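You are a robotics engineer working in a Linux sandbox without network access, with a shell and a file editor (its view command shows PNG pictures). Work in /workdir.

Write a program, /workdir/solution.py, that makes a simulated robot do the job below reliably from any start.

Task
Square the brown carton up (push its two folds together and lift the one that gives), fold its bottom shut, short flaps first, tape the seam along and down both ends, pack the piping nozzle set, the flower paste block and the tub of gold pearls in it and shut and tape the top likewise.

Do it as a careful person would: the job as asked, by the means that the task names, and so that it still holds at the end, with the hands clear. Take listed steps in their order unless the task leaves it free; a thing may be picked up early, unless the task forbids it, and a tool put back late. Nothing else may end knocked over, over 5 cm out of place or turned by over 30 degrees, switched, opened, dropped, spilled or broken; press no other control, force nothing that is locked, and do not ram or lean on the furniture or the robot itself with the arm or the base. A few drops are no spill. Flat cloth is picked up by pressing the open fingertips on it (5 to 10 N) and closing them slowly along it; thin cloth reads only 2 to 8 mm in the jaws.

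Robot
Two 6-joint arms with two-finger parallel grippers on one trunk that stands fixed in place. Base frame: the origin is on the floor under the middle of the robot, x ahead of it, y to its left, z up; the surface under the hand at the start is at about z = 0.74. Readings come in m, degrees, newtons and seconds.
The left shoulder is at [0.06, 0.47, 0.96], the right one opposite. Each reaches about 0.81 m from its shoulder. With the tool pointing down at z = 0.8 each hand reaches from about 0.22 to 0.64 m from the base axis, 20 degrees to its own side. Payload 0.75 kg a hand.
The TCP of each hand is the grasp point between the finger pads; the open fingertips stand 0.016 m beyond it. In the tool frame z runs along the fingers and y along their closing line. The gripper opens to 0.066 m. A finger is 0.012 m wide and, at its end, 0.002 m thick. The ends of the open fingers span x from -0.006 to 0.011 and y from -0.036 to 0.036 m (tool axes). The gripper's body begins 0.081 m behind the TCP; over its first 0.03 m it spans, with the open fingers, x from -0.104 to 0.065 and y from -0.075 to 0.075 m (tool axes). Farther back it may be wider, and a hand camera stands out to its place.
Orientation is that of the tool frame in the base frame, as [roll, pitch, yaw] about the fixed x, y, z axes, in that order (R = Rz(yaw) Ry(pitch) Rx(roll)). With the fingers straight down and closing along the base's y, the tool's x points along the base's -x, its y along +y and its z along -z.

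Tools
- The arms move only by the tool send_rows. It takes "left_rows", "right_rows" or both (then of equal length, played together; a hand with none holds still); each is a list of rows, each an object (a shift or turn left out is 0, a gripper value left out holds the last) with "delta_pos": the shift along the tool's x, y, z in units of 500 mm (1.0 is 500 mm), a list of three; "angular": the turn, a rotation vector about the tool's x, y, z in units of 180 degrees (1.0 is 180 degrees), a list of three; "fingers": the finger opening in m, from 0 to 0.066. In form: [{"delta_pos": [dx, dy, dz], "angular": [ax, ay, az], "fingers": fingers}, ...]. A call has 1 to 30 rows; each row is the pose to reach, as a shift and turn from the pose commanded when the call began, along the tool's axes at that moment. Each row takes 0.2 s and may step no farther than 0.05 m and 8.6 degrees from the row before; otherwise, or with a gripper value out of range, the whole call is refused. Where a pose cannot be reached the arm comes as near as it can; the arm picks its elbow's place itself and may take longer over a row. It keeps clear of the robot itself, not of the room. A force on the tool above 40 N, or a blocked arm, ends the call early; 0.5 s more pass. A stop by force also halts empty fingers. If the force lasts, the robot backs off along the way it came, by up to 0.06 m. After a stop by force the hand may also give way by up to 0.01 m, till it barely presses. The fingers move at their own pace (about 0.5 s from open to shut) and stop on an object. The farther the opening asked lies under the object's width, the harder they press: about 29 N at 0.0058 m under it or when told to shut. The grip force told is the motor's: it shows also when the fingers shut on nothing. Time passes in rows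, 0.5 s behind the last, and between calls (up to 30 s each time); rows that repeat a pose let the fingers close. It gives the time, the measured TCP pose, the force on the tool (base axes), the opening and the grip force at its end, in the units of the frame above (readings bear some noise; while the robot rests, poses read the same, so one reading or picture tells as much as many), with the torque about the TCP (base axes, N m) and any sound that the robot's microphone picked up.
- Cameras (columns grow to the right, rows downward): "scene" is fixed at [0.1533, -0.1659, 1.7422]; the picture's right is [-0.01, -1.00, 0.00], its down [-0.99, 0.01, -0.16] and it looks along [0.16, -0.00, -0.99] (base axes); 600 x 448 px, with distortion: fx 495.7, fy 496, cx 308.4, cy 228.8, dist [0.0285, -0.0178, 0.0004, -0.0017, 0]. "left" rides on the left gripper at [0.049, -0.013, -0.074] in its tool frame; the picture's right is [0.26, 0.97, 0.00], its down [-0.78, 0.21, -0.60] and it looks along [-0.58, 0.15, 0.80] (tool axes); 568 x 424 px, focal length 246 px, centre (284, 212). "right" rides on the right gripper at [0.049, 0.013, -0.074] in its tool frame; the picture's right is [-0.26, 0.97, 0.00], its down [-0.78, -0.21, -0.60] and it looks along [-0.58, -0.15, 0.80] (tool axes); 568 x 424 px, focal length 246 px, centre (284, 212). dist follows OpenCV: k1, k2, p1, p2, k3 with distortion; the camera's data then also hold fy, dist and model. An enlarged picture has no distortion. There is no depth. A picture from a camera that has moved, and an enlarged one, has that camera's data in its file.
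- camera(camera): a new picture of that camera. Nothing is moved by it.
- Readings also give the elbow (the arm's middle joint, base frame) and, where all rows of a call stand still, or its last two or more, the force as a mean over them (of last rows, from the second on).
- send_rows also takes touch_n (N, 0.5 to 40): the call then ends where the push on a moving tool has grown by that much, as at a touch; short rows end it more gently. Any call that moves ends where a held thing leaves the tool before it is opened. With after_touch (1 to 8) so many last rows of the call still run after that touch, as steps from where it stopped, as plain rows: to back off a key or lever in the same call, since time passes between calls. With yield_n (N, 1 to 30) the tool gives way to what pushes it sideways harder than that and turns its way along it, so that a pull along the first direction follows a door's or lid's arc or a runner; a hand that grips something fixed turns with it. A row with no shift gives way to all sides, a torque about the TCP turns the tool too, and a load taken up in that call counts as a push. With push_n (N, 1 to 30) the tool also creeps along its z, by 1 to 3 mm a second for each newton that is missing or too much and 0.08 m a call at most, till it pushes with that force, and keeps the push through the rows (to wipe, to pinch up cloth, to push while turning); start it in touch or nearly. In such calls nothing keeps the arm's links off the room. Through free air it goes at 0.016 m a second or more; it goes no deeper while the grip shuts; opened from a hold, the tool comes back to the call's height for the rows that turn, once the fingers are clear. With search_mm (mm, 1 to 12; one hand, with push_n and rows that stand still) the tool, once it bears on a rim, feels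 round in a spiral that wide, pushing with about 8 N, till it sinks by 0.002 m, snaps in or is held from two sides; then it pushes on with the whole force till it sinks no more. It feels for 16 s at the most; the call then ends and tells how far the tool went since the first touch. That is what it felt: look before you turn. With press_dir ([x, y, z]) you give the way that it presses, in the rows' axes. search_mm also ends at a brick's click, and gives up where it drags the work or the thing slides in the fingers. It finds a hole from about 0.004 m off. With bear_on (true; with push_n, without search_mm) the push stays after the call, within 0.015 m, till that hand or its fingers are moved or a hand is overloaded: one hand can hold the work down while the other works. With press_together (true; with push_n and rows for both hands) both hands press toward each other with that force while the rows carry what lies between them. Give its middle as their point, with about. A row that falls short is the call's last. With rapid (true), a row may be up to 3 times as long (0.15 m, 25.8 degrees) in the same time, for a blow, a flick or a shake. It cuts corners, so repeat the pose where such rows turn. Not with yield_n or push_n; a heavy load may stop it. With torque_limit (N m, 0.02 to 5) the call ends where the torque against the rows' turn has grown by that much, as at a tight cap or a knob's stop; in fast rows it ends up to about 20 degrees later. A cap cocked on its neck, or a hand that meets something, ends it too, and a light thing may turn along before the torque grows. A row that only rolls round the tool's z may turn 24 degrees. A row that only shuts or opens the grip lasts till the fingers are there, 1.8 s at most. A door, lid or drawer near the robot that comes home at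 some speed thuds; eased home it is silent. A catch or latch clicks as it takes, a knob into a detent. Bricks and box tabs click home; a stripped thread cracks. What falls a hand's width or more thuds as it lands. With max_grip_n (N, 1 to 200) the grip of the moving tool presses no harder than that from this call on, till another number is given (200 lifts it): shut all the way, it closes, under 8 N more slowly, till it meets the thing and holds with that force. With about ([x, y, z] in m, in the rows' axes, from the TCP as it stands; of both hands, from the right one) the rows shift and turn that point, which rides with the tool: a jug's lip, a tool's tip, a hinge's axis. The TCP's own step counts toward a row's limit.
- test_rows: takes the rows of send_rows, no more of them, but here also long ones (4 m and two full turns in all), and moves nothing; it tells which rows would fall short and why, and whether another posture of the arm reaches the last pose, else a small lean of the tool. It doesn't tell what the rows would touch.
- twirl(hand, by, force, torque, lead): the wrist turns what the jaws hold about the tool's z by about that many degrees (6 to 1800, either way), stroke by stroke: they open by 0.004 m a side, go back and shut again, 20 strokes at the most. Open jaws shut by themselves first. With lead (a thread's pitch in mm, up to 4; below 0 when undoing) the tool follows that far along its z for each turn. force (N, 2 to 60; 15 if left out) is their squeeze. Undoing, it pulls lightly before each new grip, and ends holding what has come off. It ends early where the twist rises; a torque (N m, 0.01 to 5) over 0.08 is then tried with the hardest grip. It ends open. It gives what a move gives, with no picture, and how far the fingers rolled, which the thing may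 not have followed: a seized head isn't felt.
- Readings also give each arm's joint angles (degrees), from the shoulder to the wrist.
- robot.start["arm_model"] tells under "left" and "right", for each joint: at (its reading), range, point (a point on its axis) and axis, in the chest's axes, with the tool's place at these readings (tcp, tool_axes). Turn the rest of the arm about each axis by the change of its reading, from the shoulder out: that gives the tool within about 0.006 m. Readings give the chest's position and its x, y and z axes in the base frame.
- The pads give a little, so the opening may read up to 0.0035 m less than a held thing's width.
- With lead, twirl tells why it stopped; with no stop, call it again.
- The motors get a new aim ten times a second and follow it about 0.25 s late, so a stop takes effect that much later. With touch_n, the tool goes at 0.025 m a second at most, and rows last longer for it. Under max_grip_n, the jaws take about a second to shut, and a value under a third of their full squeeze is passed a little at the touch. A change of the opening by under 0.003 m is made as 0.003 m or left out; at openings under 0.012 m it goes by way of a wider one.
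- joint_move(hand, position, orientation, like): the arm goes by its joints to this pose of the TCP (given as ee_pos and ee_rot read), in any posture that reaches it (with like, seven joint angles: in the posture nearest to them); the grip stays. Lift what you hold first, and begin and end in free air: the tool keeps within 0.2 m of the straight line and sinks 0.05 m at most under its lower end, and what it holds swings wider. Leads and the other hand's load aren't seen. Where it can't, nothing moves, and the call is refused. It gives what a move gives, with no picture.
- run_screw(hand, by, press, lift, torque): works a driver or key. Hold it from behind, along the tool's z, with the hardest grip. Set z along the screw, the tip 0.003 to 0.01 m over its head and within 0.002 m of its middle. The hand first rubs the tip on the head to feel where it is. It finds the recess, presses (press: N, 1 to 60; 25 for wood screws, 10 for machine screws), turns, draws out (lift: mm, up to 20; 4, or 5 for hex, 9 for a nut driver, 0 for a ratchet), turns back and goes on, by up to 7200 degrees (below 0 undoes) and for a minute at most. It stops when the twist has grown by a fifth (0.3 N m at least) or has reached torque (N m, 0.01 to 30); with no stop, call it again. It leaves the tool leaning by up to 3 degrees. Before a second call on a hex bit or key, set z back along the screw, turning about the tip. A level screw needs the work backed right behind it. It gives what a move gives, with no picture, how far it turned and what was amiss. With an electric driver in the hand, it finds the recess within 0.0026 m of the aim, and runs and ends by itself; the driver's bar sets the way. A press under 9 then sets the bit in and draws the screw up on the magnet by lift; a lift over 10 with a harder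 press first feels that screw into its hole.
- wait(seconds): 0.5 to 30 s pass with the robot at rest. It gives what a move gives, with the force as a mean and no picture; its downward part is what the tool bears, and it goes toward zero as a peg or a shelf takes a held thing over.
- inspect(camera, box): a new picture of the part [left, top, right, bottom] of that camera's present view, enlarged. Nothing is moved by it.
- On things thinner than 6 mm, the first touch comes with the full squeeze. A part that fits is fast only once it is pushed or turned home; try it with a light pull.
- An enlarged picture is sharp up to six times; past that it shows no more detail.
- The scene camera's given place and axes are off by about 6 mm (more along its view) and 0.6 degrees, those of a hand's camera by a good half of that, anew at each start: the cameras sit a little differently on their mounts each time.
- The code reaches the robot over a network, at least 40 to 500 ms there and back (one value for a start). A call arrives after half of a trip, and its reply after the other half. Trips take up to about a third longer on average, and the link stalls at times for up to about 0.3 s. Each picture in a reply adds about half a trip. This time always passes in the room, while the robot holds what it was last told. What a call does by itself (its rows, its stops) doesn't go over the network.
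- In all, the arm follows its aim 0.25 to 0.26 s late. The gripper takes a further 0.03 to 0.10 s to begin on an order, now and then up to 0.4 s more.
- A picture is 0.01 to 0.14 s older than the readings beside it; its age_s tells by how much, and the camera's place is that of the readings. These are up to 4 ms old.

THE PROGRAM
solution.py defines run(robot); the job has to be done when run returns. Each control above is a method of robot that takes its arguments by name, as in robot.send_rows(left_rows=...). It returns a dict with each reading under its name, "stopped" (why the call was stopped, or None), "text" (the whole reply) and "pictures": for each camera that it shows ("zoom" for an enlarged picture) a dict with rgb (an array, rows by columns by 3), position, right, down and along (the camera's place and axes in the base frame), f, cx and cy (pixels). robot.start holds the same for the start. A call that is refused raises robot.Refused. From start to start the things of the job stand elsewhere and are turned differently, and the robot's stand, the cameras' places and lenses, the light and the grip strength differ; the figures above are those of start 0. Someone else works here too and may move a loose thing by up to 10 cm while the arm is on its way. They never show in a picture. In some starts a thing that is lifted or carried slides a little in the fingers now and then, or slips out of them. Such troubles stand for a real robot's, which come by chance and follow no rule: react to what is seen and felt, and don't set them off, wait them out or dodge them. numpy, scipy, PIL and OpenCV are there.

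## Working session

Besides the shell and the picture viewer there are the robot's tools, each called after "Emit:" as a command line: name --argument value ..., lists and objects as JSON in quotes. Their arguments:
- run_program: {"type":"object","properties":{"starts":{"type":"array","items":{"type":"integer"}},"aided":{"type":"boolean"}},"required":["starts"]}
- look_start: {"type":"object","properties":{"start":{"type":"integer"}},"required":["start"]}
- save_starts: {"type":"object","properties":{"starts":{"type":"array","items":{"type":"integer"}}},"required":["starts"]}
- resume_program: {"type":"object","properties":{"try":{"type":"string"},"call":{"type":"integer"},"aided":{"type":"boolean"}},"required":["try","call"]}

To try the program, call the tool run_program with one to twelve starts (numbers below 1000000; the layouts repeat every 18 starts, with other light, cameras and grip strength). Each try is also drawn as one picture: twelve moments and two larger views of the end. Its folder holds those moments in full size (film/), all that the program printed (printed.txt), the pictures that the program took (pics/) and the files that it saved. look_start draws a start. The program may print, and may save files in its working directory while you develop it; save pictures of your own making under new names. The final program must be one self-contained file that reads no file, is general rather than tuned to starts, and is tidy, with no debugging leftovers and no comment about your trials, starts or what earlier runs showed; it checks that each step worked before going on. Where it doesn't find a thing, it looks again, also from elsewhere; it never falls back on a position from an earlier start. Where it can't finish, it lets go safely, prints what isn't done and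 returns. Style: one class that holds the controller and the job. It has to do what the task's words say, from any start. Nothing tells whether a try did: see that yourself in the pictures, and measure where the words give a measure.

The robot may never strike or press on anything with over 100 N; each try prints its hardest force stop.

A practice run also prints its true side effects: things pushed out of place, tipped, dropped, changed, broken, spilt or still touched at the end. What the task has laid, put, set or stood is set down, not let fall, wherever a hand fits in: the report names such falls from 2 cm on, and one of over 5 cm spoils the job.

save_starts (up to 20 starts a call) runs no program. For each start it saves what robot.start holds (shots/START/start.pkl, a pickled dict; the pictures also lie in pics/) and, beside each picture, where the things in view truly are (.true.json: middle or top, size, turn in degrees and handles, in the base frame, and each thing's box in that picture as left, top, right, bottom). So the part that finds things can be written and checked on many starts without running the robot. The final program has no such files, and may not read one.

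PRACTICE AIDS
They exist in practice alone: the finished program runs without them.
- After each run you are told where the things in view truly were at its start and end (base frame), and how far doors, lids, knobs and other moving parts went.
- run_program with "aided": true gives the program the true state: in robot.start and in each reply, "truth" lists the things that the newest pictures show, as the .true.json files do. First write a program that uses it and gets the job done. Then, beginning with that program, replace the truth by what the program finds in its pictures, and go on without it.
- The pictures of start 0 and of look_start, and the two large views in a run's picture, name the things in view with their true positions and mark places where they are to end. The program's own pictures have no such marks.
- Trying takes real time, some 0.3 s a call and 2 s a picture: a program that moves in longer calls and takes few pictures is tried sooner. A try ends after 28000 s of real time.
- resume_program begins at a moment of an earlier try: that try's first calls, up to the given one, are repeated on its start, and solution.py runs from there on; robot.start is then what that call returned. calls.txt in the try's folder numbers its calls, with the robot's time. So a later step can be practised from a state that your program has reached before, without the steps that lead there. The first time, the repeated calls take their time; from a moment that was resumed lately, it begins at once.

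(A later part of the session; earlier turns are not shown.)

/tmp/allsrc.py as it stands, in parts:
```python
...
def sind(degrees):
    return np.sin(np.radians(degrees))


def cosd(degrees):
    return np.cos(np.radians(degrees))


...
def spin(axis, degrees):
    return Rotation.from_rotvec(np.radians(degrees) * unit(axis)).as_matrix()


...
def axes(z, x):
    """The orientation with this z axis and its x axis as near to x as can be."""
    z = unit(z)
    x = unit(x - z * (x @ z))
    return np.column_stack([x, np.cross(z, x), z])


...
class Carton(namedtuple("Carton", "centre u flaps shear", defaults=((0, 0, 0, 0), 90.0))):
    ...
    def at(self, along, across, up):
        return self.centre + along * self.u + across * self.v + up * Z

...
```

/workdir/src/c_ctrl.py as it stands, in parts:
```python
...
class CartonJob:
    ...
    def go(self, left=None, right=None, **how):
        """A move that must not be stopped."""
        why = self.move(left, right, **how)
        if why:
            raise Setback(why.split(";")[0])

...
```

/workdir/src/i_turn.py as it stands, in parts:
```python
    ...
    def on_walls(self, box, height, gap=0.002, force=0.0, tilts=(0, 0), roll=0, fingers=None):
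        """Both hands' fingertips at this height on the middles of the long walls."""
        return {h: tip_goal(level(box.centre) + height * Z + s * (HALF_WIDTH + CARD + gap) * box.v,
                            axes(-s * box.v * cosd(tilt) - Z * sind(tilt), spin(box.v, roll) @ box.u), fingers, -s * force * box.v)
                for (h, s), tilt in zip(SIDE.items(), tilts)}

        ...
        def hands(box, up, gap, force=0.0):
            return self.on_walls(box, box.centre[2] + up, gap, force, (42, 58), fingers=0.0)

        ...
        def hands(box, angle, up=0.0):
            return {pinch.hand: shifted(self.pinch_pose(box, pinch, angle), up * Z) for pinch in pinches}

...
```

```bash
cd /workdir && cat src/i_turn.py src/j_job.py tools/dev2.py tools/dry2.py tools/harn.py tools/mk2.py x/all.py
```

```text
    # ------------------------------------------------------------ moving the carton

    def on_walls(self, box, height, gap=0.002, force=0.0, tilts=(0, 0), roll=0, fingers=None):
        """Both hands' fingertips at this height on the middles of the long walls."""
        return {h: tip_goal(level(box.centre) + height * Z + s * (HALF_WIDTH + CARD + gap) * box.v,
                            axes(-s * box.v * cosd(tilt) - Z * sind(tilt), spin(box.v, roll) @ box.u), fingers, -s * force * box.v)
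                for (h, s), tilt in zip(SIDE.items(), tilts)}

    def check_between(self):
        span = np.linalg.norm(self.tip("left") - self.tip("right"))
        self.note_span(span)
        self.expect(span > 0.135, "the carton is not between the hands")

    def carry(self, to):
        """Takes the carton, bottom up, between the fingertips and sets it down elsewhere."""
        def hands(box, up, gap, force=0.0):
            return self.on_walls(box, box.centre[2] + up, gap, force, (42, 58), fingers=0.0)

        box = self.box
        self.go(**hands(box, 0.12, 0.05), by_joints=True)
        self.confirm_carton()
        self.go_through([hands(box, 0.033, 0.04), hands(box, 0.033, 0.012)])
        self.go(**hands(box, 0.033, 0.002, 7), step=0.006)
        self.box = to
        self.go_through([hands(box, 0.048, 0.002, 7), hands(to, 0.048, 0.002, 7), hands(to, 0.031, 0.002, 7)], step=0.012, turn=4)
        self.go_through([hands(to, 0.031, 0.002), hands(to, 0.033, 0.04), hands(to, 0.06, 0.09)], step=0.015)

    def turn_over(self):
        """Lifts the carton between the fingertips, rolls it end over end and stands it on its bottom."""
        grasp, aloft, spot = TABLE + 0.1, TABLE + 0.178, self.spot("turning")
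        landed = TABLE + (ON_FLAPS - grasp) + (ON_BOTTOM - TABLE)
        box = self.view_carton(*HANDS)
        for _ in range(2):
            if np.linalg.norm(box.centre - spot.centre) < 0.025 and box.u @ spot.u > cosd(12):
                break
            self.carry(spot)
            box = self.box = self.find_carton(spot)
        self.go(**self.on_walls(box, grasp + 0.01, 0.035, fingers=0.03), step=0.02)
        self.confirm_carton()
        self.go(**self.on_walls(box, grasp, 0.012), step=0.02)
        self.settle(*HANDS)
        self.go(**self.on_walls(box, grasp, force=8), step=0.006)
        self.check_between()
        self.go(**self.on_walls(box, aloft, force=8), step=0.015)
        self.check_between()
        self.go_through([self.on_walls(box, aloft, force=8, roll=roll) for roll in range(10, 181, 10)], turn=5)
        self.check_between()
        self.go(**self.on_walls(box, landed + 0.02, 0.005, 8, (15, 15), 180), step=0.015)
        self.go(**self.on_walls(box, landed - 0.004, 0.005, 8, (15, 15), 180), step=0.006)
        self.go_through([self.on_walls(box, height, gap, 0, (tilt, tilt), 180) for height, gap, tilt in (
            (landed - 0.002, 0.006, 15), (landed + 0.005, 0.04, 20), (landed + 0.15, 0.08, 35))], step=0.018)
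        self.box = Carton(level(box.centre) + ON_BOTTOM * Z, box.u)

    def carry_open(self, to, pinches, angles):
        """Pinches both long flaps, bends them through these angles and carries the open carton by them."""
        def hands(box, angle, up=0.0):
            return {pinch.hand: shifted(self.pinch_pose(box, pinch, angle), up * Z) for pinch in pinches}

        box = self.view_carton(*HANDS)
        self.pinch(*pinches)
        self.go_through([hands(box, angle) for angle in angles], step=0.012, turn=5)
        self.box = to.folded(FRONT, angles[-1]).folded(BACK, angles[-1])
        self.go_through([hands(box, angles[-1], 0.014), hands(to, angles[-1], 0.014), hands(to, angles[-1])], step=0.014, turn=4)
        for h in HANDS:
            self.check_pinch(h)
        self.let_go(*HANDS)

    # ------------------------------------------------------------ the job

    def depth(self):
        """How far ahead the table is free: the x of the leaflet's foot, behind the carton's right end."""
        x, y, turn = self.places[LEAFLET]
        return x + (-0.2 - y) / tand(turn)

    def spot(self, purpose):
        """Where the carton is to stand, so that the hands and the gun have room between the base and the leaflet."""
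        room = np.clip((self.depth() - 0.483) / 0.11, 0, 1)
        x, y, turn, height = {"bottom": (0.325 + 0.012 * room, -0.078 + 0.02 * room, 134 + 4 * room, ON_FLAPS),
                              "turning": (0.34, -0.01, 175, ON_FLAPS),
                              "packing": (0.335, 0.05, 140, ON_BOTTOM),
                              "top": (0.32 + 0.03 * room, -0.11 + 0.035 * room, 125 + 9 * room, ON_BOTTOM)}[purpose]
        return Carton(vec(max(x, self.depth() - 0.33), y, height), heading(turn), (90 if purpose == "turning" else 0,) * 4)

    def prepare(self):
        """Finds everything, and clears the middle of the table."""
        self.wake()
        self.tube = np.r_[self.attempt(self.calibrate), 2]
        for name in (LEAFLET, GUN, *ITEMS):
            self.attempt(self.seek, name, tries=2)
        self.rest(*HANDS)
        x = max(0.335, self.depth() - 0.315)
        self.parking = [vec(x + dx, y) for dx, y in ((0.18, 0.345), (0.09, 0.345), (0.17, 0.25), (0.0, 0.345), (0.08, 0.25), (0.26, 0.3))]
        for name in (PASTE, NOZZLES, TUB):
            self.attempt(self.park, name, tries=4, hands=["left"])
        self.rest("left")
        self.attempt(self.ready_gun, hands=["right"])

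    def seal_bottom(self):
        self.attempt(self.start_fold)
        self.seal()

    def fill(self):
        self.attempt(self.carry_open, self.spot("packing"), (BEND_BACK, BEND_FRONT), (-15, -30, -38, -38, -30))
        self.view_carton(*HANDS)
        for name, side in ((NOZZLES, 1), (PASTE, -1), (TUB, 0)):
            self.attempt(self.pack, name, side, tries=4, hands=["left"])

    def seal_top(self):
        self.attempt(self.carry_open, self.spot("top"), (HOLD_BACK, HOLD_FRONT), (-15, 0, 8, 0))
        self.seal()

    def steps(self):
        return [("clear the table", self.prepare),
                ("square the carton up", lambda: self.attempt(self.square_up, tries=5)),
                ("shut and tape its bottom", self.seal_bottom),
                ("turn it over", lambda: self.attempt(self.turn_over)),
                ("pack the three things", self.fill),
                ("shut and tape its top", self.seal_top),
                ("put the tape gun back", lambda: self.attempt(self.return_gun, hands=["right"]))]

import pickle, sys
np.set_printoptions(precision=4,suppress=True,linewidth=220)
def mm(a): return np.round(np.asarray(a)*1e3).astype(int)
import builtins
_OUT=[]
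def print(*a,end='\n',**k):
    _OUT.append(' '.join(map(str,a))+end)
    if Dev.last and Dev.last.dry: builtins.print(*a,end=end)
class Dev(CartonJob):
    last=None
    def __init__(s,robot,state=None):
        Dev.last=s
        s.truth={}; s.seen=[]; s.n=0; s.log=[]; s.dry=robot.__class__.__name__=='F'
        super().__init__(robot)
        if state: s.__dict__.update({k:v for k,v in state.items() if k not in('dry',)}); s.want={h:Goal(*g) for h,g in s.want.items()}; s.revive()
        s.eat(robot.start)
    def revive(s):
        for k,v in list(s.__dict__.items()):
            if isinstance(v,dict) and '__nt' in v: s.__dict__[k]=globals()[v['__nt']](*v['v'])
    def eat(s,r):
        for t in r.get('truth',[]) or []: s.truth[t['name'].replace('brown carton ','')]=t
        if r.get('pictures'): s.seen=[t['name'].replace('brown carton ','') for t in r.get('truth',[]) or []]
    def call(s,name,**kw):
        r=super().call(name,**kw); s.n+=1; s.eat(r)
        if 'left_ee_pos' in r and name not in('camera','inspect'):
            s.log.append((s.n,name,dict(s.sent),{k:v for k,v in r.items() if k not in('pictures','text','truth')},{h:tuple(g) for h,g in s.want.items()},{h:d.copy() for h,d in s.drag.items()}))
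            extra=[l for l in r['text'].split('\n') if l and not l.startswith(('stops so far','stopped','clock','left_','right_','chest','left joints allow','right joints allow'))]
            if extra: print('  !!',s.n,' '.join(extra).replace('heard: ','')[:110])
            if r['stopped']: print('  STOP',s.n,r['stopped'][11:70])
        elif name in('camera','inspect'): s.log.append((s.n,name,kw,r.get('truth'),{k:v for k,v in s.now.items() if k not in('pictures','text','truth')}))
        return r
    def mark(s,name):
        name='%d%s'%(s.stage,name)
        d={k:({'__nt':type(v).__name__,'v':tuple(v)} if hasattr(v,'_fields') else v) for k,v in s.__dict__.items() if k not in('robot','now','log','scene')}; d['scene']={'__nt':'View','v':tuple(s.scene._replace(rgb=np.zeros(s.scene.rgb.shape[:2]+(0,),np.uint8)))}; d['want']={h:tuple(g) for h,g in s.want.items()}
        pickle.dump(d,open(f'state_{name}.pkl','wb')); print('MARK',name,s.n,'t%.0f'%s.now['clock']); s.dump()
    def dump(s): pickle.dump(s.log,open('log.pkl','wb')); open('out.txt','w').write(''.join(_OUT))
    def rep(s,*hs):
        for h in hs:
            p,R=s.pose(h); g=s.want[h]
            print(f"{s.n} {h[0].upper()} p{mm(p)} e{mm(p-g.p)} a{np.round(np.degrees(R@turn_between(g.R,R)))} F{np.round(s.now[h+'_contact_force']).astype(int)} o{s.opening(h)*1e3:.1f} q{np.round(np.degrees(s.joints(h))).astype(int)}")
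    def note(s,what,*hs):
        if s.verbose: print(s.n,what,*[f"{h[0].upper()}e{mm(s.pose(h)[0]-s.want[h].p)}o{s.opening(h)*1e3:.0f}" for h in hs])
    verbose=True; gunshots=('wall','top','end','last','down'); stage=0
    def show(s,w,span):
        if s.dry or not s.truth: return
        s.pic(); t=s.truth.get('brown carton',{'centre':[0,0,0]}); print(s.n,w,'sh',s.shear(),'t',t.get('tilt'),'y',t.get('yaw'),'c',mm(t['centre']),s.flapstr(),'d',mm(span-np.linalg.norm(s.tip('left')-s.tip('right'))) if span else '',*[f"{h[0].upper()}e{mm(s.pose(h)[0]-s.want[h].p)}" for h in HANDS])
    def trace(s,angle,r,d,lead):
        if s.verbose: print(f'{angle:.0f}/r{r*1e3:.0f}/d{d*1e3:.0f}/l{np.linalg.norm(lead)*1e3:.0f}',end=' ')
    def tcarton(s,guess):
        C,u,a,w,th=s.boxf(); u=unit(level(u)); return Carton(C,u*np.sign(u@guess.u),guess.flaps,th)
    def find_carton(s,guess):
        if s.dry: return guess
        b=CartonJob.find_carton(s,guess)
        try: t=s.tcarton(guess); print(s.n,'box',mm(b.centre[:2]),'g%.0f'%(bearing(b.u)-90),'err',mm(b.centre-t.centre),'%.1f'%wrap(bearing(b.u)-bearing(t.u)),'sh%.0f/%.0f'%(b.shear,t.shear),np.round(b.flaps).astype(int),'s%.2f'%s.share,s.flapstr())
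        except Exception as e: print(s.n,'box',mm(b.centre[:2]),'no truth')
        return b
    def find_tube(s,guess):
        if s.dry: return np.r_[guess[:3],87 if s.squared else 2]
        x=CartonJob.find_tube(s,guess)
        try: e=np.round((x-np.r_[s.tflat(),s.shear()])*[1e3,1e3,1,1])
        except Exception: e='?'
        print(s.n,'tube',np.round(x*[1e3,1e3,1,1]),'err',e,'s%.2f'%s.share); return x
    squared=False
    def square(s,l): CartonJob.square(s,l); s.squared=True
    def slide_flat(s,f,t): CartonJob.slide_flat(s,f,t); s.slid=t
    def find_flat(s,corrected=True): return (s.slid,None) if s.dry else CartonJob.find_flat(s,corrected)
    def calibrate(s):
        if s.dry: return s.tflat()
        f=CartonJob.calibrate(s)
        try: print(s.n,'cal',np.round(np.array(s.shares)*10).astype(int),np.round((f-s.tflat())*[1e3,1e3,1]))
        except Exception: pass
        return f
    def tplace(s,n):
        t=s.truth[{GUN:'red tape gun',LEAFLET:'carton leaflet'}.get(n,n)]; c=vec(*t['centre'])
        c=c+{GUN:spin(Z,t['yaw'])@vec(.0365,.0105,0),LEAFLET:-0.0965*heading(t['yaw']+90)}.get(n,ZERO); return np.r_[c[:2],t['yaw']]
    def seek(s,n):
        if s.dry: s.places[n]=s.tplace(n)
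        else: CartonJob.seek(s,n)
    def hover(s,h,n,above):
        if not s.dry: return CartonJob.hover(s,h,n,above)
        s.go(**{h:above(s.places[n])},by_joints=True); return s.places[n]
    def confirm(s,*a):
        if not s.dry: CartonJob.confirm(s,*a)
    def gauge_gun(s,held): return held if s.dry else CartonJob.gauge_gun(s,held)
    def note_found(s,w,n,p,q):
        try: e=p-s.tplace(n); e[2]=0 if n==TUB else wrap(e[2],180); e=np.round(e*[1e3,1e3,1]).astype(int)
        except Exception: e='?'
        print(s.n,w,n[:4],e,'%.1f'%q)
    def note_confirm(s,d,a,b): print(s.n,'conf',np.round(d*[1e3,1e3,1]).astype(int),'%.2f %.2f'%(a,b))
    def note_span(s,d): print(s.n,'span',mm(d))
    def note_gun(s,a,b,q): print(s.n,'held',np.round(np.degrees(turn_between(a[1],b[1]))),mm(a[1].T@(b[0]+b[1]@ROLLER-a[0]-a[1]@ROLLER)),'%.1f'%q)
    def tgunpose(s,R0):
        t=s.truth['red tape gun']; c=vec(*t['centre']); h=vec(*t['handles'][0])
        def res(w):
            Rg=Rotation.from_rotvec(w).as_matrix()@R0; x=Rg[:,0]; a=np.radians(t['yaw'])
            return np.r_[(c+Rg@vec(-0.094,-0.017,0)-h)/0.0005,(np.degrees(np.arccos(Rg[2,2]))-t['tilt'])/0.4,(x[0]*np.sin(a)-x[1]*np.cos(a))/0.008,w/0.08]
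        w=least_squares(res,np.zeros(3)).x; Rg=Rotation.from_rotvec(w).as_matrix()@R0; return c+Rg@vec(.0365,.0105,0),Rg,w
    def gunshow(s,what,box,held,cam=False):
        if s.dry: return
        if not s.truth or what.split()[0] not in s.gunshots: print(s.n,what,mm(np.array([box.u,box.v,Z])@(s.tip('right')-box.centre)),'o%.1f'%(s.opening('right')*1e3)); return
        s.pic(); s.pic('right') if 'red tape gun' not in s.seen else 0; p,R=s.pose('right'); M=np.array([box.u,box.v,Z]); c,Rg,w=s.tgunpose(R@held[1]); g=s.want['right']
        try: t=s.tcarton(box); tc=mm(M@(t.centre-box.centre)),round(wrap(bearing(t.u)-bearing(box.u)))
        except Exception: t,tc=box,''
        print(s.n,what,'want',mm(M@(g.p+g.R@g.at-box.centre)),'read',mm(M@(s.tip('right')-box.centre)),'true',mm(np.array([t.u,t.v,Z])@(c+Rg@ROLLER-t.centre)),'th%.0f'%np.degrees(np.arctan2(Rg[:,0]@box.u,-Rg[2,0])),'dw',np.round(np.degrees(Rg.T@w)),'o%.1f'%(s.opening('right')*1e3),'box',*tc)
    def flapstr(s):
        return ' '.join(''.join(w[0] for w in k.split()[:2]).upper()+'%.0f'%s.truth[k]['now'] for k in sorted(s.seen) if 'flap' in k and abs(s.truth[k]['now'])>2.5)
    def expect(s,*a):
        if not s.dry: CartonJob.expect(s,*a)
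    def pose(s,h):
        return (s.want[h].p,s.want[h].R) if getattr(s,'dry',0) and hasattr(s,'want') and 'trim' in s.__dict__ else CartonJob.pose(s,h)
    def tflat(s):
        if s.dry and 'brown carton' not in s.truth:
            t=s.truth['inside']; u=heading(t['yaw']+180); return np.r_[(vec(*t['top'])+0.045*np.cross(u,Z))[:2],bearing(u)]
        t=s.truth['brown carton']; return np.r_[t['centre'][:2],wrap(t['yaw']+180)]
    def shear(s):
        T=s.truth; return next((T[k]['now'] if k!='back wall' else 180-T[k]['now'] for k in('left wall','right wall','back wall') if k in s.seen),-1)
    def pic(s,cam='scene',box=None):
        if box is None: return s.call('camera',camera=cam)['pictures'][cam]
        return s.call('inspect',camera=cam,box=[int(b) for b in box])['pictures']['zoom']
    def zoom(s,p,half=0.2):
        if not hasattr(s,'cam0'): s.cam0={k:v for k,v in (s.robot.start.get('pictures',{}).get('scene') or s.pic()).items() if k!='rgb'}
        c=s.cam0; d=np.array(p)-c['position']; z=d@c['along']; u=c['f']*(d@c['right'])/z+c['cx']; v=c['f']*(d@c['down'])/z+c['cy']; w=c['f']*half/z
        return s.pic('scene',[max(0,u-w*4/3),max(0,v-w),min(599,u+w*4/3),min(447,v+w)])
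    def tr(s,items=False):
        o=[]
        for k in s.seen:
            t=s.truth[k]
            if 'now' in t and (abs(t['now'])<0.5 or k in('back wall','right wall') and 'left wall' in s.seen): continue
            if 'now' in t: o.append(''.join(w[0] for w in k.split()).upper().rstrip('F')+f"={t['now']:.0f}" if 'flap' in k else f"{k[0].upper()}W={t['now']:.0f}")
            elif k in('brown carton','red tape gun') or items and k in ITEMN: o.append(f"{k[-3:]}{mm(t['centre'])}y{t['yaw']:.0f}t{t['tilt']:.0f}")
        print('   T',' '.join(sorted(o)))
    def boxf(s):
        T={k:s.truth[k] for k in s.seen}
        a=-unit(sum(vec(*T[k]['axis']) for k in T if k.endswith('wall')))
        u=unit(sum(g*vec(*T[k]['axis']) for k,g in(('front bottom flap',1),('back bottom flap',-1),('front top flap',-1),('back top flap',1)) if k in T))
        u=unit(u-a*(u@a)); w=np.cross(a,u)
        th=T['left wall']['now'] if 'left wall' in T else T['right wall']['now'] if 'right wall' in T else 180-T['back wall']['now']
        return vec(*T['brown carton']['centre'])+0.00175*w+0.075*(-cosd(th)*u+sind(th)*w),u,a,w,th
    def tbox(s,guess):
        s.pic(); s.tr()
        if s.dry: return guess
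        C,u=s.boxf()[:2]; u=unit(level(u)); return Carton(C,u*np.sign(u@guess.u))
    def job(s,first=None,last=99):
        for k,(what,step) in enumerate(s.steps()):
            if k<(s.stage if first is None else first) or k>last: continue
            s.stage=k; step(); s.stage=k+1; s.mark('')
ITEMN=('piping nozzle set','flower paste block','tub of gold pearls')
def U(g): return heading(g+90)
"""dry run of solution.py (new core). usage: dry2.py runs/X callno [v] | dry2.py start N [v]"""
import sys,pickle,runpy,numpy as np,os,json,glob
sys.path.insert(0,'/workdir/tools')
from body import *
from scipy.spatial.transform import Rotation as Rot
QLO=np.radians([-175,-104,2,-172,-105,-172]); QHI=np.radians([175,70,178,172,126,172])
G=runpy.run_path('/workdir/solution.py'); ST=G.get('STATE'); n=int(sys.argv[2]); fk,ik=G['forward'],G['inverse']
if sys.argv[1]=='start':
    last={k:v for k,v in pickle.load(open(f'/workdir/shots/{n}/start.pkl','rb')).items() if k!='pictures'}
    last['truth']=[t for f in glob.glob(f'/workdir/shots/{n}/pics/*.true.json') for t in json.load(open(f))['things']]; n=0
else:
    log=[l for l in pickle.load(open(sys.argv[1]+'/log.pkl','rb')) if l[1] not in('camera','inspect')]; last=([l for l in log if l[0]<=n] or log[:1])[-1][3]
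LF=next((t for t in (list(ST['truth'].values()) if ST else last.get('truth',[])) if t['name']=='carton leaflet'),None)
os.makedirs('/tmp/dry',exist_ok=True); os.chdir('/tmp/dry')
PICS=pickle.load(open(f'/workdir/shots/{sys.argv[2] if sys.argv[1]=="start" else 0}/start.pkl','rb'))['pictures']
class F:
    class Refused(Exception): pass
    def __init__(s):
        s.d=dict(last); s.d['truth']=list(ST['truth'].values()) if ST else last.get('truth',[])
        s.c={h:((ST.get('cmd') or ST['sent'])[h] if ST and ST["n"]==n else (np.array(last[h+'_ee_pos']),Rot.from_euler('xyz',last[h+'_ee_rot'],degrees=True).as_matrix())) for h in('left','right')}
        s.q={h:np.radians(np.delete(last[h+'_joint angles'],2)) for h in s.c}; s.k=n; s.t=0; s.start=s.out()
    def out(s):
        for h in s.c:
            s.d[h+'_ee_pos']=list(s.c[h][0]); s.d[h+'_ee_rot']=list(Rot.from_matrix(s.c[h][1]).as_euler('xyz',degrees=True)); s.d[h+'_joint angles']=list(np.insert(np.degrees(s.q[h]),2,0))
        c=dict(rgb=np.zeros((448,600,3),np.uint8),position=np.array([.15,-.16,1.74]),right=np.array([0,-1.,0]),down=np.array([-.99,0,-.16]),along=np.array([.16,0,-.99]),f=495,cx=300,cy=224)
        return dict(s.d,clock=s.t,stopped=None,text='',pictures=dict(PICS,zoom=PICS['scene']))
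    def send_rows(s,**kw):
        s.k+=1; S=dict(s.c); N=max(len(kw.get(h+'_rows') or []) for h in s.c); bad={}
        def note(k,v): bad[k]=min(bad.get(k,1e9),v)
        assert N<=30
        for i in range(N):
            for h in s.c:
                if not kw.get(h+'_rows'): continue
                r=kw[h+'_rows'][i]; p0,R0=S[h]
                p=p0+R0@np.array(r.get('delta_pos',[0,0,0]))*.5; R=R0@Rot.from_rotvec(np.array(r.get('angular',[0,0,0]))*np.pi).as_matrix()
                assert np.linalg.norm(p-s.c[h][0])<=.05 and np.degrees(Rot.from_matrix(R.T@s.c[h][1]).magnitude())<=8.6
                s.c[h]=(p,R); q=ik(h,p,R,s.q[h])
                if 'fingers' in r: s.d[h+'_opening']=r['fingers']
                if q[2]<np.radians(46): note(h[0]+' q3',np.degrees(q[2]))
                if abs(q[4])<np.radians(10): note(h[0]+' q5',abs(np.degrees(q[4])))
                for j in np.where((q<QLO)|(q>QHI))[0]: note(h[0]+' LIMIT q%d'%(j+1),-abs(np.degrees(q[j])))
                if np.abs(q-s.q[h]).max()>0.45: note(h[0]+' jump',-np.degrees(np.abs(q-s.q[h]).max()))
                s.q[h]=q
            if i%2==0 or i==N-1:
                B={h:body(G,h,s.q[h],s.d[h+'_opening']) for h in s.c}; g=gap(B['left'],B['right'])
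                if g<0.02: note('arms',g*1e3)
                for h in s.c:
                    if plate(B[h])<0.012: note(h[0]+' plate',plate(B[h])*1e3)
                    P=B[h][0]
                    if LF is not None:
                        a=np.radians(LF['yaw']+90); d=P[:,:2]-LF['centre'][:2]; x=d@[np.cos(a),np.sin(a)]; y=d@[-np.sin(a),np.cos(a)]
                        g=np.maximum(np.maximum((-0.097+(P[:,2]-0.74)*0.577-x)*0.866,np.abs(y)-0.21),P[:,2]-1.005)-B[h][1]
                        if g.min()<0.025: note(h[0]+' leaflet',g.min()*1e3)
                    z=(B[h][0][:,2]-B[h][1]).min()-0.74
                    if z<-0.005 or (B[h][0][:B[h][2]-60,2].min()<0.748): note(h[0]+' table',z*1e3)
        if bad: print('>>>',s.k,[f'{f.name}:{f.lineno}' for f in __import__('traceback').extract_stack() if 'solution' in f.filename and f.name not in('run','call','play','move','go','go_through','attempt')][-1:],{k:round(v) for k,v in bad.items()},file=sys.stderr if len(sys.argv)<4 else sys.stdout)
        s.t+=0.8+0.2*N
        return s.out()
    def joint_move(s,hand,position,orientation,like=None):
        s.k+=1; s.t+=3; s.c[hand]=(np.array(position),Rot.from_euler('xyz',orientation,degrees=True).as_matrix()); s.q[hand]=ik(hand,*s.c[hand]); return s.out()
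    def wait(s,seconds): s.k+=1; s.t+=seconds; return s.out()
    def __getattr__(s,k):
        def f(**kw): s.k+=1; s.t+=0.4; return s.out()
        return f
r=F(); o=sys.stdout
if len(sys.argv)<4: sys.stdout=open('/dev/null','w')
G['run'](r); print('dry ok, calls to',r.k,'sim s',round(r.t),file=o)
"""exec after env2: kinematic harness, margins per step"""
exec(open('/workdir/tools/body.py').read())
import types
class H(CartonJob):
    def __init__(s,leaf=None):
        s.errors={"scene":np.zeros(6),"left":np.zeros(12),"right":np.zeros(12)}; s.want=dict(REST); s.model={h:inverse(h,*REST[h][:2]) for h in HANDS}
        s.load={h:(0.,ZERO) for h in HANDS}; s.slack=set(); s.m={}; s.heard=''; s.trim={h:np.zeros(6) for h in HANDS}; s.leaflet=leaf; s.op={h:0.066 for h in HANDS}; s.held=None; s.arms=False
    def pose(s,h): return s.want[h][:2]
    def call(s,*a,**k): pass
    def settle(s,*a,**k): pass
    def expect(s,*a): pass
    def opening(s,h): return 0.01
    def find_carton(s,g): return g
    def spot_gun(s,g): return g
    def gauge_gun(s,h): return h
    def take_gun(s,g):
        hold=gun_grasp(g,35); s.held=hold.R.T@(vec(*g[:2],GUN_LEVEL)-hold.p),hold.R.T@spin(Z,g[2]); return CartonJob.take_gun(s,g)
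    def show(s,*a): pass
    trace=gunshow=note=note_gun=show
    def put(s,k,v):
        if v<s.m.get(k,(1e9,))[0]:
            f=sys._getframe(2)
            while f.f_code.co_name in('play','move','go','go_through','grip','bear','press_flap'): f=f.f_back
            s.m[k]=(v,f.f_code.co_name+':%d'%f.f_lineno)
    def play(s,rows,opt):
        for n,(leg,row) in enumerate(rows):
            for h,(g,q) in row.items():
                s.want[h],s.model[h]=g,q; d=np.degrees(q); c=h[0]
                if g.fingers is not None: s.op[h]=g.fingers
                s.put(c+'reach',(0.575-stretch(h,g.p,g.R))*1e3); s.put(c+'q5',min(d[4]-12,124-d[4])); s.put(c+'roll',172-np.abs(d[[3,5]]).max())
                P=g.p+BODY@g.R.T
                if h=='right' and s.load[h][0]>3: P=np.vstack([P,g.p+(s.held[0]+GUN_BODY@s.held[1].T)@g.R.T])
                s.put(c+'plate',1e3*np.linalg.norm(np.maximum(P[:,::2]-BASE_EDGE,0),axis=1).min())
                if s.leaflet is not None: s.put(c+'leaf',1e3*leaflet_gap(s.leaflet,P))
            if s.arms and n%2==0: s.put('arms',1e3*gap(*[body(globals(),h,s.model[h],s.op[h]) for h in HANDS]))
    def out(s,lim=15):
        o=' '.join(f'{k}{v:.0f}@{w}' for k,(v,w) in s.m.items() if v<(lim if k[1:] in('plate','leaf') or k=='arms' else 0)); s.m={}; return o
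def U(g): return heading(g+90)
import sys,base64,glob
# mk2.py exp.py [state.pkl]
src=''.join(open(f).read() for f in sorted(glob.glob('/workdir/src/[a-y]_*.py')))+open('/workdir/tools/dev2.py').read()
st='None'
if len(sys.argv)>2: st='pickle.loads(__import__("base64").b64decode(%r))'%base64.b64encode(open(sys.argv[2],'rb').read())
src+='\nSTATE='+st+'\n'+open(sys.argv[1]).read()
src+='''
_run=run
def run(robot):
    try: _run(robot)
    except Exception as e:
        if robot.__class__.__name__=='F': raise
        import traceback; print('FAIL',repr(e)[:150],[f'{f.name}:{f.lineno}' for f in traceback.extract_tb(e.__traceback__)[2:]][-5:]); builtins.print(_OUT[-1])
    finally:
        if Dev.last: Dev.last.dump()
'''
open('/workdir/solution.py','w').write(src)
def run(robot):
    b=Dev(robot,STATE); b.job(); b.rest(*HANDS)
```

```bash
cd /workdir && cat tools/env2.py && python3 tools/mk2.py x/all.py && for s in 0 8 10; do echo == $s; python3 tools/dry2.py start $s 2>&1 | cut -c1-150 | tail -22; done
```

```text
import glob,json,pickle,os,sys
open('/tmp/allsrc.py','w').write(''.join(open(_f).read() for _f in sorted(glob.glob('/workdir/src/[a-y]_*.py')))); exec(compile(open('/tmp/allsrc.py').read(),'/tmp/allsrc.py','exec'))
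from PIL import Image
np.set_printoptions(precision=4,suppress=True,linewidth=220)
def mm(a): return np.round(np.asarray(a)*1e3).astype(int)
def loadpic(path):
    c=json.load(open(path.replace('.png','.json'))); c['rgb']=np.array(Image.open(path).convert('RGB')); return c
def loadview(path): return view_of(loadpic(path))
def loadlog(run): return pickle.load(open(f'/workdir/runs/{run}/log.pkl','rb'))
def truth_of(log):
    T={}
    for l in log:
        if l[1] in('camera','inspect'):
            for t in l[3] or []: T.setdefault(t['name'].replace('brown carton ',''),t)
    return T
def flat_world(c,yaw):
    u=heading(yaw+180); R=np.column_stack([u,Z,np.cross(u,Z)]); o=level(c)+(TABLE+CARD)*Z+R@(HALF_WIDTH*vec(-cosd(2),sind(2),0))
    return [b@R.T+o for b in carton_blocks(2)]
def draw(view,pix,col=(0,255,0),k=2,im=None):
    im=cv2.resize(view.rgb,None,fx=k,fy=k,interpolation=cv2.INTER_CUBIC) if im is None else im
    for p in pix:
        if np.isfinite(p).all(): cv2.circle(im,tuple(np.round(((p+.5)*k-.5)*8).astype(int)),10,col,-1,cv2.LINE_AA,3)
    return im
def save(ims,ncol=2,path='/workdir/out/m.png'):
    h=max(i.shape[0] for i in ims); w=max(i.shape[1] for i in ims); o=np.zeros((h*((len(ims)+ncol-1)//ncol),w*ncol,3),np.uint8)
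    for n,i in enumerate(ims): o[n//ncol*h:n//ncol*h+i.shape[0],n%ncol*w:n%ncol*w+i.shape[1]]=i
    Image.fromarray(o).save(path)
def shots(run):
    """(log entry, path) of each picture the program took"""
    L=[l for l in loadlog(run) if l[1] in('camera','inspect')]
    F=sorted((f for f in glob.glob(f'/workdir/runs/{run}/pics/*.png') if not os.path.basename(f).startswith('000')),key=lambda f:int(os.path.basename(f).split('_')[0]))
    return list(zip(L,F[len(F)-len(L):] if len(F)>len(L) else F))
def dview(d):
    v=true_view(loadview(d['file']),d['cam'],d['q'],d['E'][d['cam']])
    return blanked(v,[s for h in HANDS for s in arm_solids(h,d['arms'][h])]) if 'arms' in d else v
def data(): return pickle.load(open('/workdir/out/data.pkl','rb'))
def rect(v,c,ex,ey,hx,hy,res):
    a,b=np.meshgrid(np.arange(-hx,hx,res)+res/2,np.arange(hy,-hy,-res)-res/2)
    return np.nan_to_num(sample(v.rgb.astype(np.float32),project(v,c+a[...,None]*ex+b[...,None]*ey))).astype(np.uint8)
== 0
>>> 51 ['square:1218'] {'l table': -5}
>>> 52 ['square:1223'] {'l table': -5}
>>> 53 ['square:1225'] {'l table': -5}
>>> 64 ['stand_up:1257'] {'l plate': 9}
>>> 96 ['fold_short:1371'] {'arms': 17}
>>> 117 ['fold_short:1371'] {'arms': 19}
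>>> 185 ['carry:1610'] {'l q3': 24}
>>> 186 ['carry:1612'] {'l q3': 35}
>>> 188 ['carry:1615'] {'l q3': 44}
>>> 267 ['fold_short:1371'] {'arms': 16}
>>> 288 ['fold_short:1371'] {'arms': 18}
dry ok, calls to 363 sim s 877
== 8
>>> 15 ['pick:1076'] {'l plate': 6}
>>> 16 ['grip:888'] {'l plate': 6}
>>> 51 ['square:1218'] {'l table': -5}
>>> 52 ['square:1223'] {'l table': -5}
>>> 53 ['square:1225'] {'l table': -5}
>>> 64 ['stand_up:1257'] {'l plate': 9}
>>> 96 ['fold_short:1371'] {'arms': 17}
>>> 117 ['fold_short:1371'] {'arms': 19}
>>> 184 ['carry:1610'] {'l q3': 21}
>>> 185 ['carry:1612'] {'l q3': 29}
>>> 186 ['carry:1613'] {'l q3': 38}
>>> 187 ['carry:1615'] {'l q3': 36}
>>> 266 ['fold_short:1371'] {'arms': 16}
>>> 287 ['fold_short:1371'] {'arms': 17}
dry ok, calls to 361 sim s 864
== 10
>>> 51 ['square:1218'] {'l table': -5}
>>> 52 ['square:1223'] {'l table': -5}
>>> 53 ['square:1225'] {'l table': -5}
>>> 64 ['stand_up:1257'] {'l plate': 9}
>>> 96 ['fold_short:1371'] {'arms': 17}
>>> 117 ['fold_short:1371'] {'arms': 19}
>>> 184 ['carry:1610'] {'l q3': 35}
>>> 185 ['carry:1612'] {'l q3': 42}
>>> 266 ['fold_short:1371'] {'arms': 16}
>>> 287 ['fold_short:1371'] {'arms': 18}
dry ok, calls to 361 sim s 863
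```

```bash
cd /workdir && python3 - <<'E'
import re
p='src/i_turn.py'; s=open(p).read()
s=s.replace('''tilts=(0, 0), roll=0, fingers=None):''','''tilts=(0, 0), roll=0, fingers=None, swing=0):''')
s=s.replace('''                            axes(-s * box.v * cosd(tilt) - Z * sind(tilt), spin(box.v, roll) @ box.u), fingers, -s * force * box.v)''','''                            spin(Z, swing) @ axes(-s * box.v * cosd(tilt) - Z * sind(tilt), spin(box.v, roll) @ box.u),
                            fingers, -s * force * box.v)''')
s=s.replace('''        def hands(box, up, gap, force=0.0):
            return self.on_walls(box, box.centre[2] + up, gap, force, (42, 58), fingers=0.0)
''','''        def hands(box, up, gap, force=0.0):
            return self.on_walls(box._replace(centre=box.at(0.012 + gap / 2, 0, 0)), box.centre[2] + up, gap, force, (42, 58), fingers=0.0, swing=7)
''')
s=s.replace("self.go(**hands(box, 0.12, 0.05), by_joints=True)","self.go(**hands(box, 0.1, 0.06), by_joints=True)")
open(p,'w').write(s)
E
python3 tools/mk2.py x/all.py && for s in 0 8 7; do echo == $s; python3 tools/dry2.py start $s 2>&1 | cut -c1-150 | grep -v -e square -e fold_short; done
```

```text
== 0
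>>> 64 ['stand_up:1257'] {'l plate': 9}
dry ok, calls to 363 sim s 878
== 8
>>> 15 ['pick:1076'] {'l plate': 6}
>>> 16 ['grip:888'] {'l plate': 6}
>>> 64 ['stand_up:1257'] {'l plate': 9}
dry ok, calls to 361 sim s 864
== 7
dry ok, calls to 350 sim s 853
```

Emit:
run_program --starts '[10]' --aided true

```text
start 10: the program ran to its end; ended at 1067 s after 565 calls; force stops 1, the hardest at 40 N; side effects: none; picture: runs/056_start10/film.png
truly, at the start (base frame, m): brown carton middle [0.352, -0.018, 0.742], turned -100.0 degrees; piping nozzle set middle [0.284, 0.248, 0.76], turned 39.0 degrees; brown carton inside top [0.308, -0.01, 0.818], turned -100.0 degrees; flower paste block middle [0.398, 0.242, 0.757], turned -127.0 degrees; tub of gold pearls middle [0.494, 0.216, 0.772], turned -70.0 degrees; brown carton left wall middle [0.357, 0.012, 0.748], turned to 2.0 degrees (shut 90.0, open 0.0); brown carton left bottom flap middle [0.274, 0.027, 0.748], turned to 0.0 degrees (shut 90.0, open 0.0); brown carton left top flap middle [0.441, -0.004, 0.748], turned to 0.0 degrees (shut 90.0, open 0.0); brown carton front bottom flap middle [0.264, -0.001, 0.742], turned to 0.0 degrees (shut 90.0, open 0.0); brown carton front top flap middle [0.439, -0.034, 0.742], turned to 0.0 degrees (shut 90.0, open 0.0); brown carton back wall middle [0.324, -0.165, 0.751], turned to 178.0 degrees (shut 90.0, open 0.0); brown carton back bottom flap middle [0.237, -0.149, 0.751], turned to 0.0 degrees (shut 90.0, open 0.0); brown carton back top flap middle [0.412, -0.181, 0.751], turned to 0.0 degrees (shut 90.0, open 0.0); carton leaflet middle [0.708, -0.068, 0.873], turned -92.0 degrees; red tape gun middle [0.389, -0.362, 0.769],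 turned 20.0 degrees
truly, at the end (base frame, m): brown carton middle [0.312, -0.139, 0.792], turned 148.0 degrees; tub of gold pearls middle [0.34, -0.098, 0.775], turned -102.0 degrees
truly, parts that move: brown carton left wall turns from 90 (shut) to 0 (open) degrees: 2 at the start, 2 to 135.1 on the way, 89.2 at the end; brown carton left bottom flap turns from 90 (shut) to 0 (open) degrees: 0 at the start, 0 to 132 on the way, 89.7 at the end; brown carton left top flap turns from 90 (shut) to 0 (open) degrees: 0 at the start, 0 to 138.8 on the way, 90 at the end; brown carton front bottom flap turns from 90 (shut) to 0 (open) degrees: 0 at the start, 0 to 90.4 on the way, 90 at the end; brown carton front top flap turns from 90 (shut) to 0 (open) degrees: 0 at the start, -28.4 to 90.3 on the way, 90.2 at the end; brown carton back wall turns from 90 (shut) to 0 (open) degrees: 178 at the start, 45 to 178 on the way, 90.8 at the end; brown carton back bottom flap turns from 90 (shut) to 0 (open) degrees: 0 at the start, -27.6 to 90.4 on the way, 90 at the end; brown carton back top flap turns from 90 (shut) to 0 (open) degrees: 0 at the start, -29.7 to 90.3 on the way, 90.3 at the end
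```

```bash
cd /workdir && cat runs/056_start10/printed.txt | head; cat runs/056_start10/out.txt | cut -c1-220
```

```text
25 cal [8 7 7 7 3 6 8 7 2] [ 2.  7. -0.]
26 seek leaf [ 0 11  0] 1.9
28 seek tape [5 9 1] 2.4
30 seek pipi [0 8 0] 3.2
32 seek flow [0 9 1] 2.8
34 seek tub  [ 2 10  0] 2.8
38 hover flow [-3  4  1] 2.7
50 hover pipi [-2  4  0] 3.0
62 hover tub  [-2 10  0] 1.0
66 seek tub  [ 2 10  0] 2.7
79 hover tape [7 6 1] 1.9
MARK 1 84 t162
88 tube [354. -10.  80.   2.] err [3. 7. 0. 3.] s0.99
90 conf [0 0 0] 0.84 0.83
100 conf [ 0 -1  0] 0.94 0.92
107 14 sh 34.4 t 1 y -90.0 c [331 -28 744]  d 15 Le[-4 -3 -1] Re[1 4 1]
115 tube [335. -41.  90.  90.] err [ 3. 13.  0. 91.] s0.93
MARK 1tube 115 t227
117 conf [0 0 0] 0.88 0.86
125 box [335 -59] g49 err [3 6 0] 0.8 sh86/86 [ 5  0 -8 -2] s0.58 BB-8
MARK 2 125 t250
127 box [335 -59] g50 err [2 6 0] 0.9 sh86/86 [ 6  0 -9 -2] s0.57 BB-8
129 conf [ 2  2 -1] 0.55 0.48
137 box [338 -57] g52 err [1 5 0] 0.2 sh87/86 [  8  23 -11  -2] s0.62 BB-8 LB22
139 conf [0 0 0] 0.60 0.62
143 box [341 -52] g52 err [ 4  6 -1] 1.3 sh88/89 [ 8 23 -9 -1] s0.57 BB-8 LB22
20/r60/d0/l1 29/r58/d-7/l4 41/r56/d-8/l5 55/r56/d-6/l8 70/r57/d-1/l14 85/r62/d3/l14 101/r58/d5/l11 107/r57/d9/l13 117/r54/d12/l14 124/r53/d12/l15 127/r52/d13/l19 133/r51/d14/l21 135/r49/d15/l25 136/r46/d15/l31 162 box [3
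164 conf [0 0 0] 0.76 0.80
170 box [330 -52] g54 err [ 4  5 -2] 1.2 sh91/91 [  8  82 -10  -2] s0.60 BB-8 LB79
-4/r55/d0/l5 6/r58/d0/l10 11/r58/d0/l20 20/r57/d0/l27 36/r63/d-0/l24 50/r62/d-1/l21 67/r63/d-1/l16 83/r64/d-2/l6 96/r61/d-1/l5 106/r60/d-1/l17 116/r57/d-1/l28 121/r56/d0/l40 128/r54/d2/l49 136/r49/d4/l50 142/r46/d5/l51 1
1/r59/d0/l3 10/r58/d-6/l4 21/r59/d-9/l4 32/r59/d-10/l6 43/r61/d-10/l9 61/r62/d-4/l8 78/r64/d2/l6 91/r63/d3/l6 -15/r46/d0/l1 -9/r46/d0/l8 -0/r45/d0/l15 12/r46/d0/l18 21/r46/d-0/l23 30/r46/d-0/l29 36/r46/d-1/l36 54/r56/d-1
MARK 2shut 217 t412
219 hover tape [7 4 1] 2.1
226 held [-1.  2. -0.] [ -6  -5 -21] 2.0
  !! 229 rip
232 wall -106 want [-106    0    6] read [-106   -6   10] true [-121    0   -1] th25 dw [2. 3. 3.] o22.1 box [ 4 -4  1] 1
  !! 233 rip
234 up [-98  -5  65] o22.7
  !! 235 rip
235 up [-93  -2  75] o22.7
236 up [-63   4  85] o22.1
  !! 237 rip
238 top 85 want [-59   0  79] read [-54  -8  70] true [-61   7  65] th24 dw [1. 5. 0.] o21.8 box [ 3 -3  0] 1
  !! 239 rip
242 mid [-42  -5  67] o21.8
  !! 243 rip
  !! 244 rip
  !! 245 rip
246 on [104  -3  64] o21.8
248 end want [97  0 64] read [100  -1  65] true [91 22 68] th-51 dw [ 2.  5. -1.] o21.8 box [ 4 -6  0] 1
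250 over [121   1  61] o21.8
251 over [129   2  62] o21.8
252 over [135   2  62] o21.8
253 over [143   1  61] o21.8
254 over [150   2  61] o21.8
255 over [157   1  61] o21.8
  !! 256 snap
259 last 94 want [94  0 37] read [54 -8 62] true [44 12 64] th-61 dw [ 2.  5. -1.] o21.8 box [ 4 -6  0] 1
261 down want [94  0  9] read [46 -2 57] true [36 19 63] th-66 dw [2. 5. 0.] o21.8 box [ 4 -6  0] 1
264 cut [36  4 57] o21.8
tape_seam: the tape was not laid down the far end and cut
  STOP 270 row 5 (right hand): the force on the tool passed its limit 
277 hover tape [6 5 0] 1.9
284 held [1. 3. 0.] [  2   0 -16] 2.1
  !! 287 rip
289 wall -106 want [-105    0    6] read [-97  -5   6] true [-119   14    1] th29 dw [-0. -0.  2.] o22.1 box [ 17 -17   1] -8
291 up [-71   1  71] o22.1
293 top 71 want [-67   0  65] read [-57  -2  61] true [-73  19  65] th29 dw [-0. -1. -2.] o21.8 box [ 22 -21   0] -12
  !! 294 snap, rip
297 mid [-38  -1  60] o22.1
  !! 298 rip
  !! 299 rip
  !! 300 rip
  !! 301 rip
301 on [97  0 61] o21.8
  !! 302 rip
303 end want [97  0 61] read [94 -2 60] true [ 70 -10  63] th-54 dw [-0. -2. -1.] o21.8 box [ 22 -22   0] -12
  !! 305 rip
305 over [116   4  60] o21.8
306 over [119   3  60] o21.8
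307 over [125   2  59] o21.8
308 over [143   1  50] o21.8
309 over [146   0  46] o21.8
  !! 311 rip
314 last 94 want [94  0 32] read [81 -5 41] true [125 -17  30] th-53 dw [ 2. -7. -7.] o23.0 box [-19  17   0] 16
316 down want [94  0  4] read [77 -5 20] true [128 -22   7] th-52 dw [ 3. -9. -8.] o23.4 box [-19  17   0] 16
  !! 317 snap
317 cut [78 -3 13] o23.4
322 held [-0.  1.  0.] [ 3  4 -3] 2.2
328 box [356 -32] g87 err [4 8 0] 0.0 sh92/92 [90 90 90 90] s0.75 BB90 FB90 LB90 RB95
MARK 3 328 t613
330 box [356 -32] g87 err [4 8 0] -0.0 sh92/92 [90 90 90 90] s0.76 BB90 FB90 LB90 RB95
332 conf [0 0 0] 0.73 0.78
337 box [346  -9] g89 err [4 7 0] 0.5 sh92/92 [90 90 90 90] s0.69 BB90 FB90 LB90 RB95
339 conf [0 0 0] 0.70 0.68
342 span 155
343 span 154
345 span 154
MARK 4 348 t650
350 box [338  -4] g89 err [3 7 1] -0.5 sh88/92 [1 0 9 0] s0.51 BB90 FB90 RB92
352 conf [-3  9  6] 0.00 0.00
360 box [331  54] g47 err [3 8 2] 0.4 sh87/92 [-15   2 -13  -1] s0.77 BT-14 FB90 FT-14 LB90 RB92
362 box [330  54] g47 err [2 8 2] 0.4 sh86/92 [-15   2 -13  -1] s0.75 BT-14 FB90 FT-14 LB90 RB92
365 hover pipi [-3  7  0] 2.6
370 conf [0 0 0] 0.84 0.78
378 box [332  53] g47 err [4 7 2] 0.4 sh87/92 [-15   2 -13   0] s0.76 BT-14 FB90 FT-14 LB90 RB90
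381 hover flow [-6 10  1] 2.2
384 hover flow [-5 10  1] 2.3
389 conf [0 0 0] 0.76 0.74
397 box [331  53] g47 err [3 8 2] 0.4 sh87/92 [-15   2 -13  -1] s0.72 BT-14 FB90 FT-14 LB90 RB90
400 hover tub  [-3  9  0] 2.1
405 conf [0 0 0] 0.75 0.76
MARK 5 410 t779
412 box [332  53] g47 err [4 8 2] 0.4 sh88/92 [-15   2 -13   0] s0.78 BT-14 FB90 FT-14 LB90 RB90
414 conf [0 0 0] 0.73 0.72
422 box [344 -74] g46 err [4 7 2] 0.8 sh87/92 [-3  0 -3  0] s0.54 BT-5 FB90 LB90 RB90
424 conf [0 0 0] 0.56 0.56
428 box [342 -75] g45 err [2 6 2] 0.1 sh88/92 [-1  0 -5 -1] s0.54 BB90 BT-5 FB90 LB90 RB90
-2/r59/d-0/l3 14/r60/d0/l4 29/r60/d0/l3 43/r61/d0/l3 58/r61/d0/l8 71/r61/d0/l11 86/r56/d-0/l12 102/r54/d0/l11 118/r50/d0/l9 131/r49/d1/l9 136/r46/d3/l14 137/r46/d5/l24 138/r45/d8/l30 446 box [334 -70] g47 err [2 6 1] 0.1
448 conf [0 0 0] 0.43 0.42
454 box [337 -68] g47 err [4 7 2] 0.8 sh88/92 [-3 84 -6 -1] s0.60 BB90 BT-6 FB90 LB90 RB90 RT80
-1/r58/d1/l3 6/r58/d1/l10 12/r57/d0/l20 31/r63/d0/l15 46/r63/d0/l12 65/r63/d1/l7 80/r62/d0/l3 95/r61/d0/l6 110/r53/d0/l10 126/r50/d0/l13 142/r47/d-0/l15 145/r46/d-1/l22 145/r45/d-0/l29 472 box [339 -68] g48 err [3 7 2] 0
-9/r58/d0/l6 0/r58/d-5/l9 10/r58/d-8/l10 22/r57/d-9/l10 30/r58/d-14/l12 43/r59/d-15/l13 60/r59/d-9/l12 78/r64/d-0/l7 90/r65/d3/l3 -11/r46/d-0/l2 -4/r49/d-0/l9 2/r49/d-0/l17 13/r48/d-0/l21 21/r48/d-1/l27 29/r48/d-2/l32 39
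MARK 5shut 498 t946
501 hover tape [7 5 0] 2.0
508 held [1. 3. 0.] [  6   1 -15] 2.0
  !! 510 rip
513 wall -107 want [-110    0    6] read [-107   -3   11] true [-121   -4    3] th25 dw [-2.  2.  5.] o22.7 box [-1 -7 -2] -1
  !! 514 rip
515 up [-100   -4   55] o23.7
516 up [-99  -4  60] o23.7
  !! 517 rip
517 up [-59  -1  84] o22.1
519 top 84 want [-55   0  78] read [-49  -9  62] true [-50 -15  64] th25 dw [-2.  1. -0.] o21.8 box [-1 -7 -2] -1
  !! 520 snap, rip
523 mid [-37  -4  59] o21.8
  !! 524 rip
  !! 525 rip
  !! 526 rip
  !! 527 rip
527 on [100   2  59] o21.8
529 end want [97  0 59] read [91  0 58] true [ 90 -13  65] th-55 dw [-1. -3.  0.] o21.8 box [-2 -6 -2] -1
531 over [120  -1  37] o21.8
536 last 96 want [100   0  30] read [96 -6 33] true [122 -21  16] th-49 dw [  2.  -4. -10.] o24.0 box [-5 -7 -2] -1
538 down want [96  0  2] read [93 -6  8] true [121 -23 -10] th-48 dw [  4.  -5. -10.] o24.3 box [-5 -7 -2] -1
  !! 539 snap
539 cut [87 -8  3] o24.3
544 held [-0. 11. -0.] [  3   2 -36] 2.3
550 box [354 -66] g59 err [3 7 2] 0.7 sh90/89 [90 90 90 90] s0.73 BB90 BT90 FT90 LT90 RT90
MARK 6 550 t1043
553 hover tape [9 6 0] 1.8
556 hover tape [7 6 1] 1.8
564 hover tape [6 6 0] 1.9
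MARK 7 564 t1063
```

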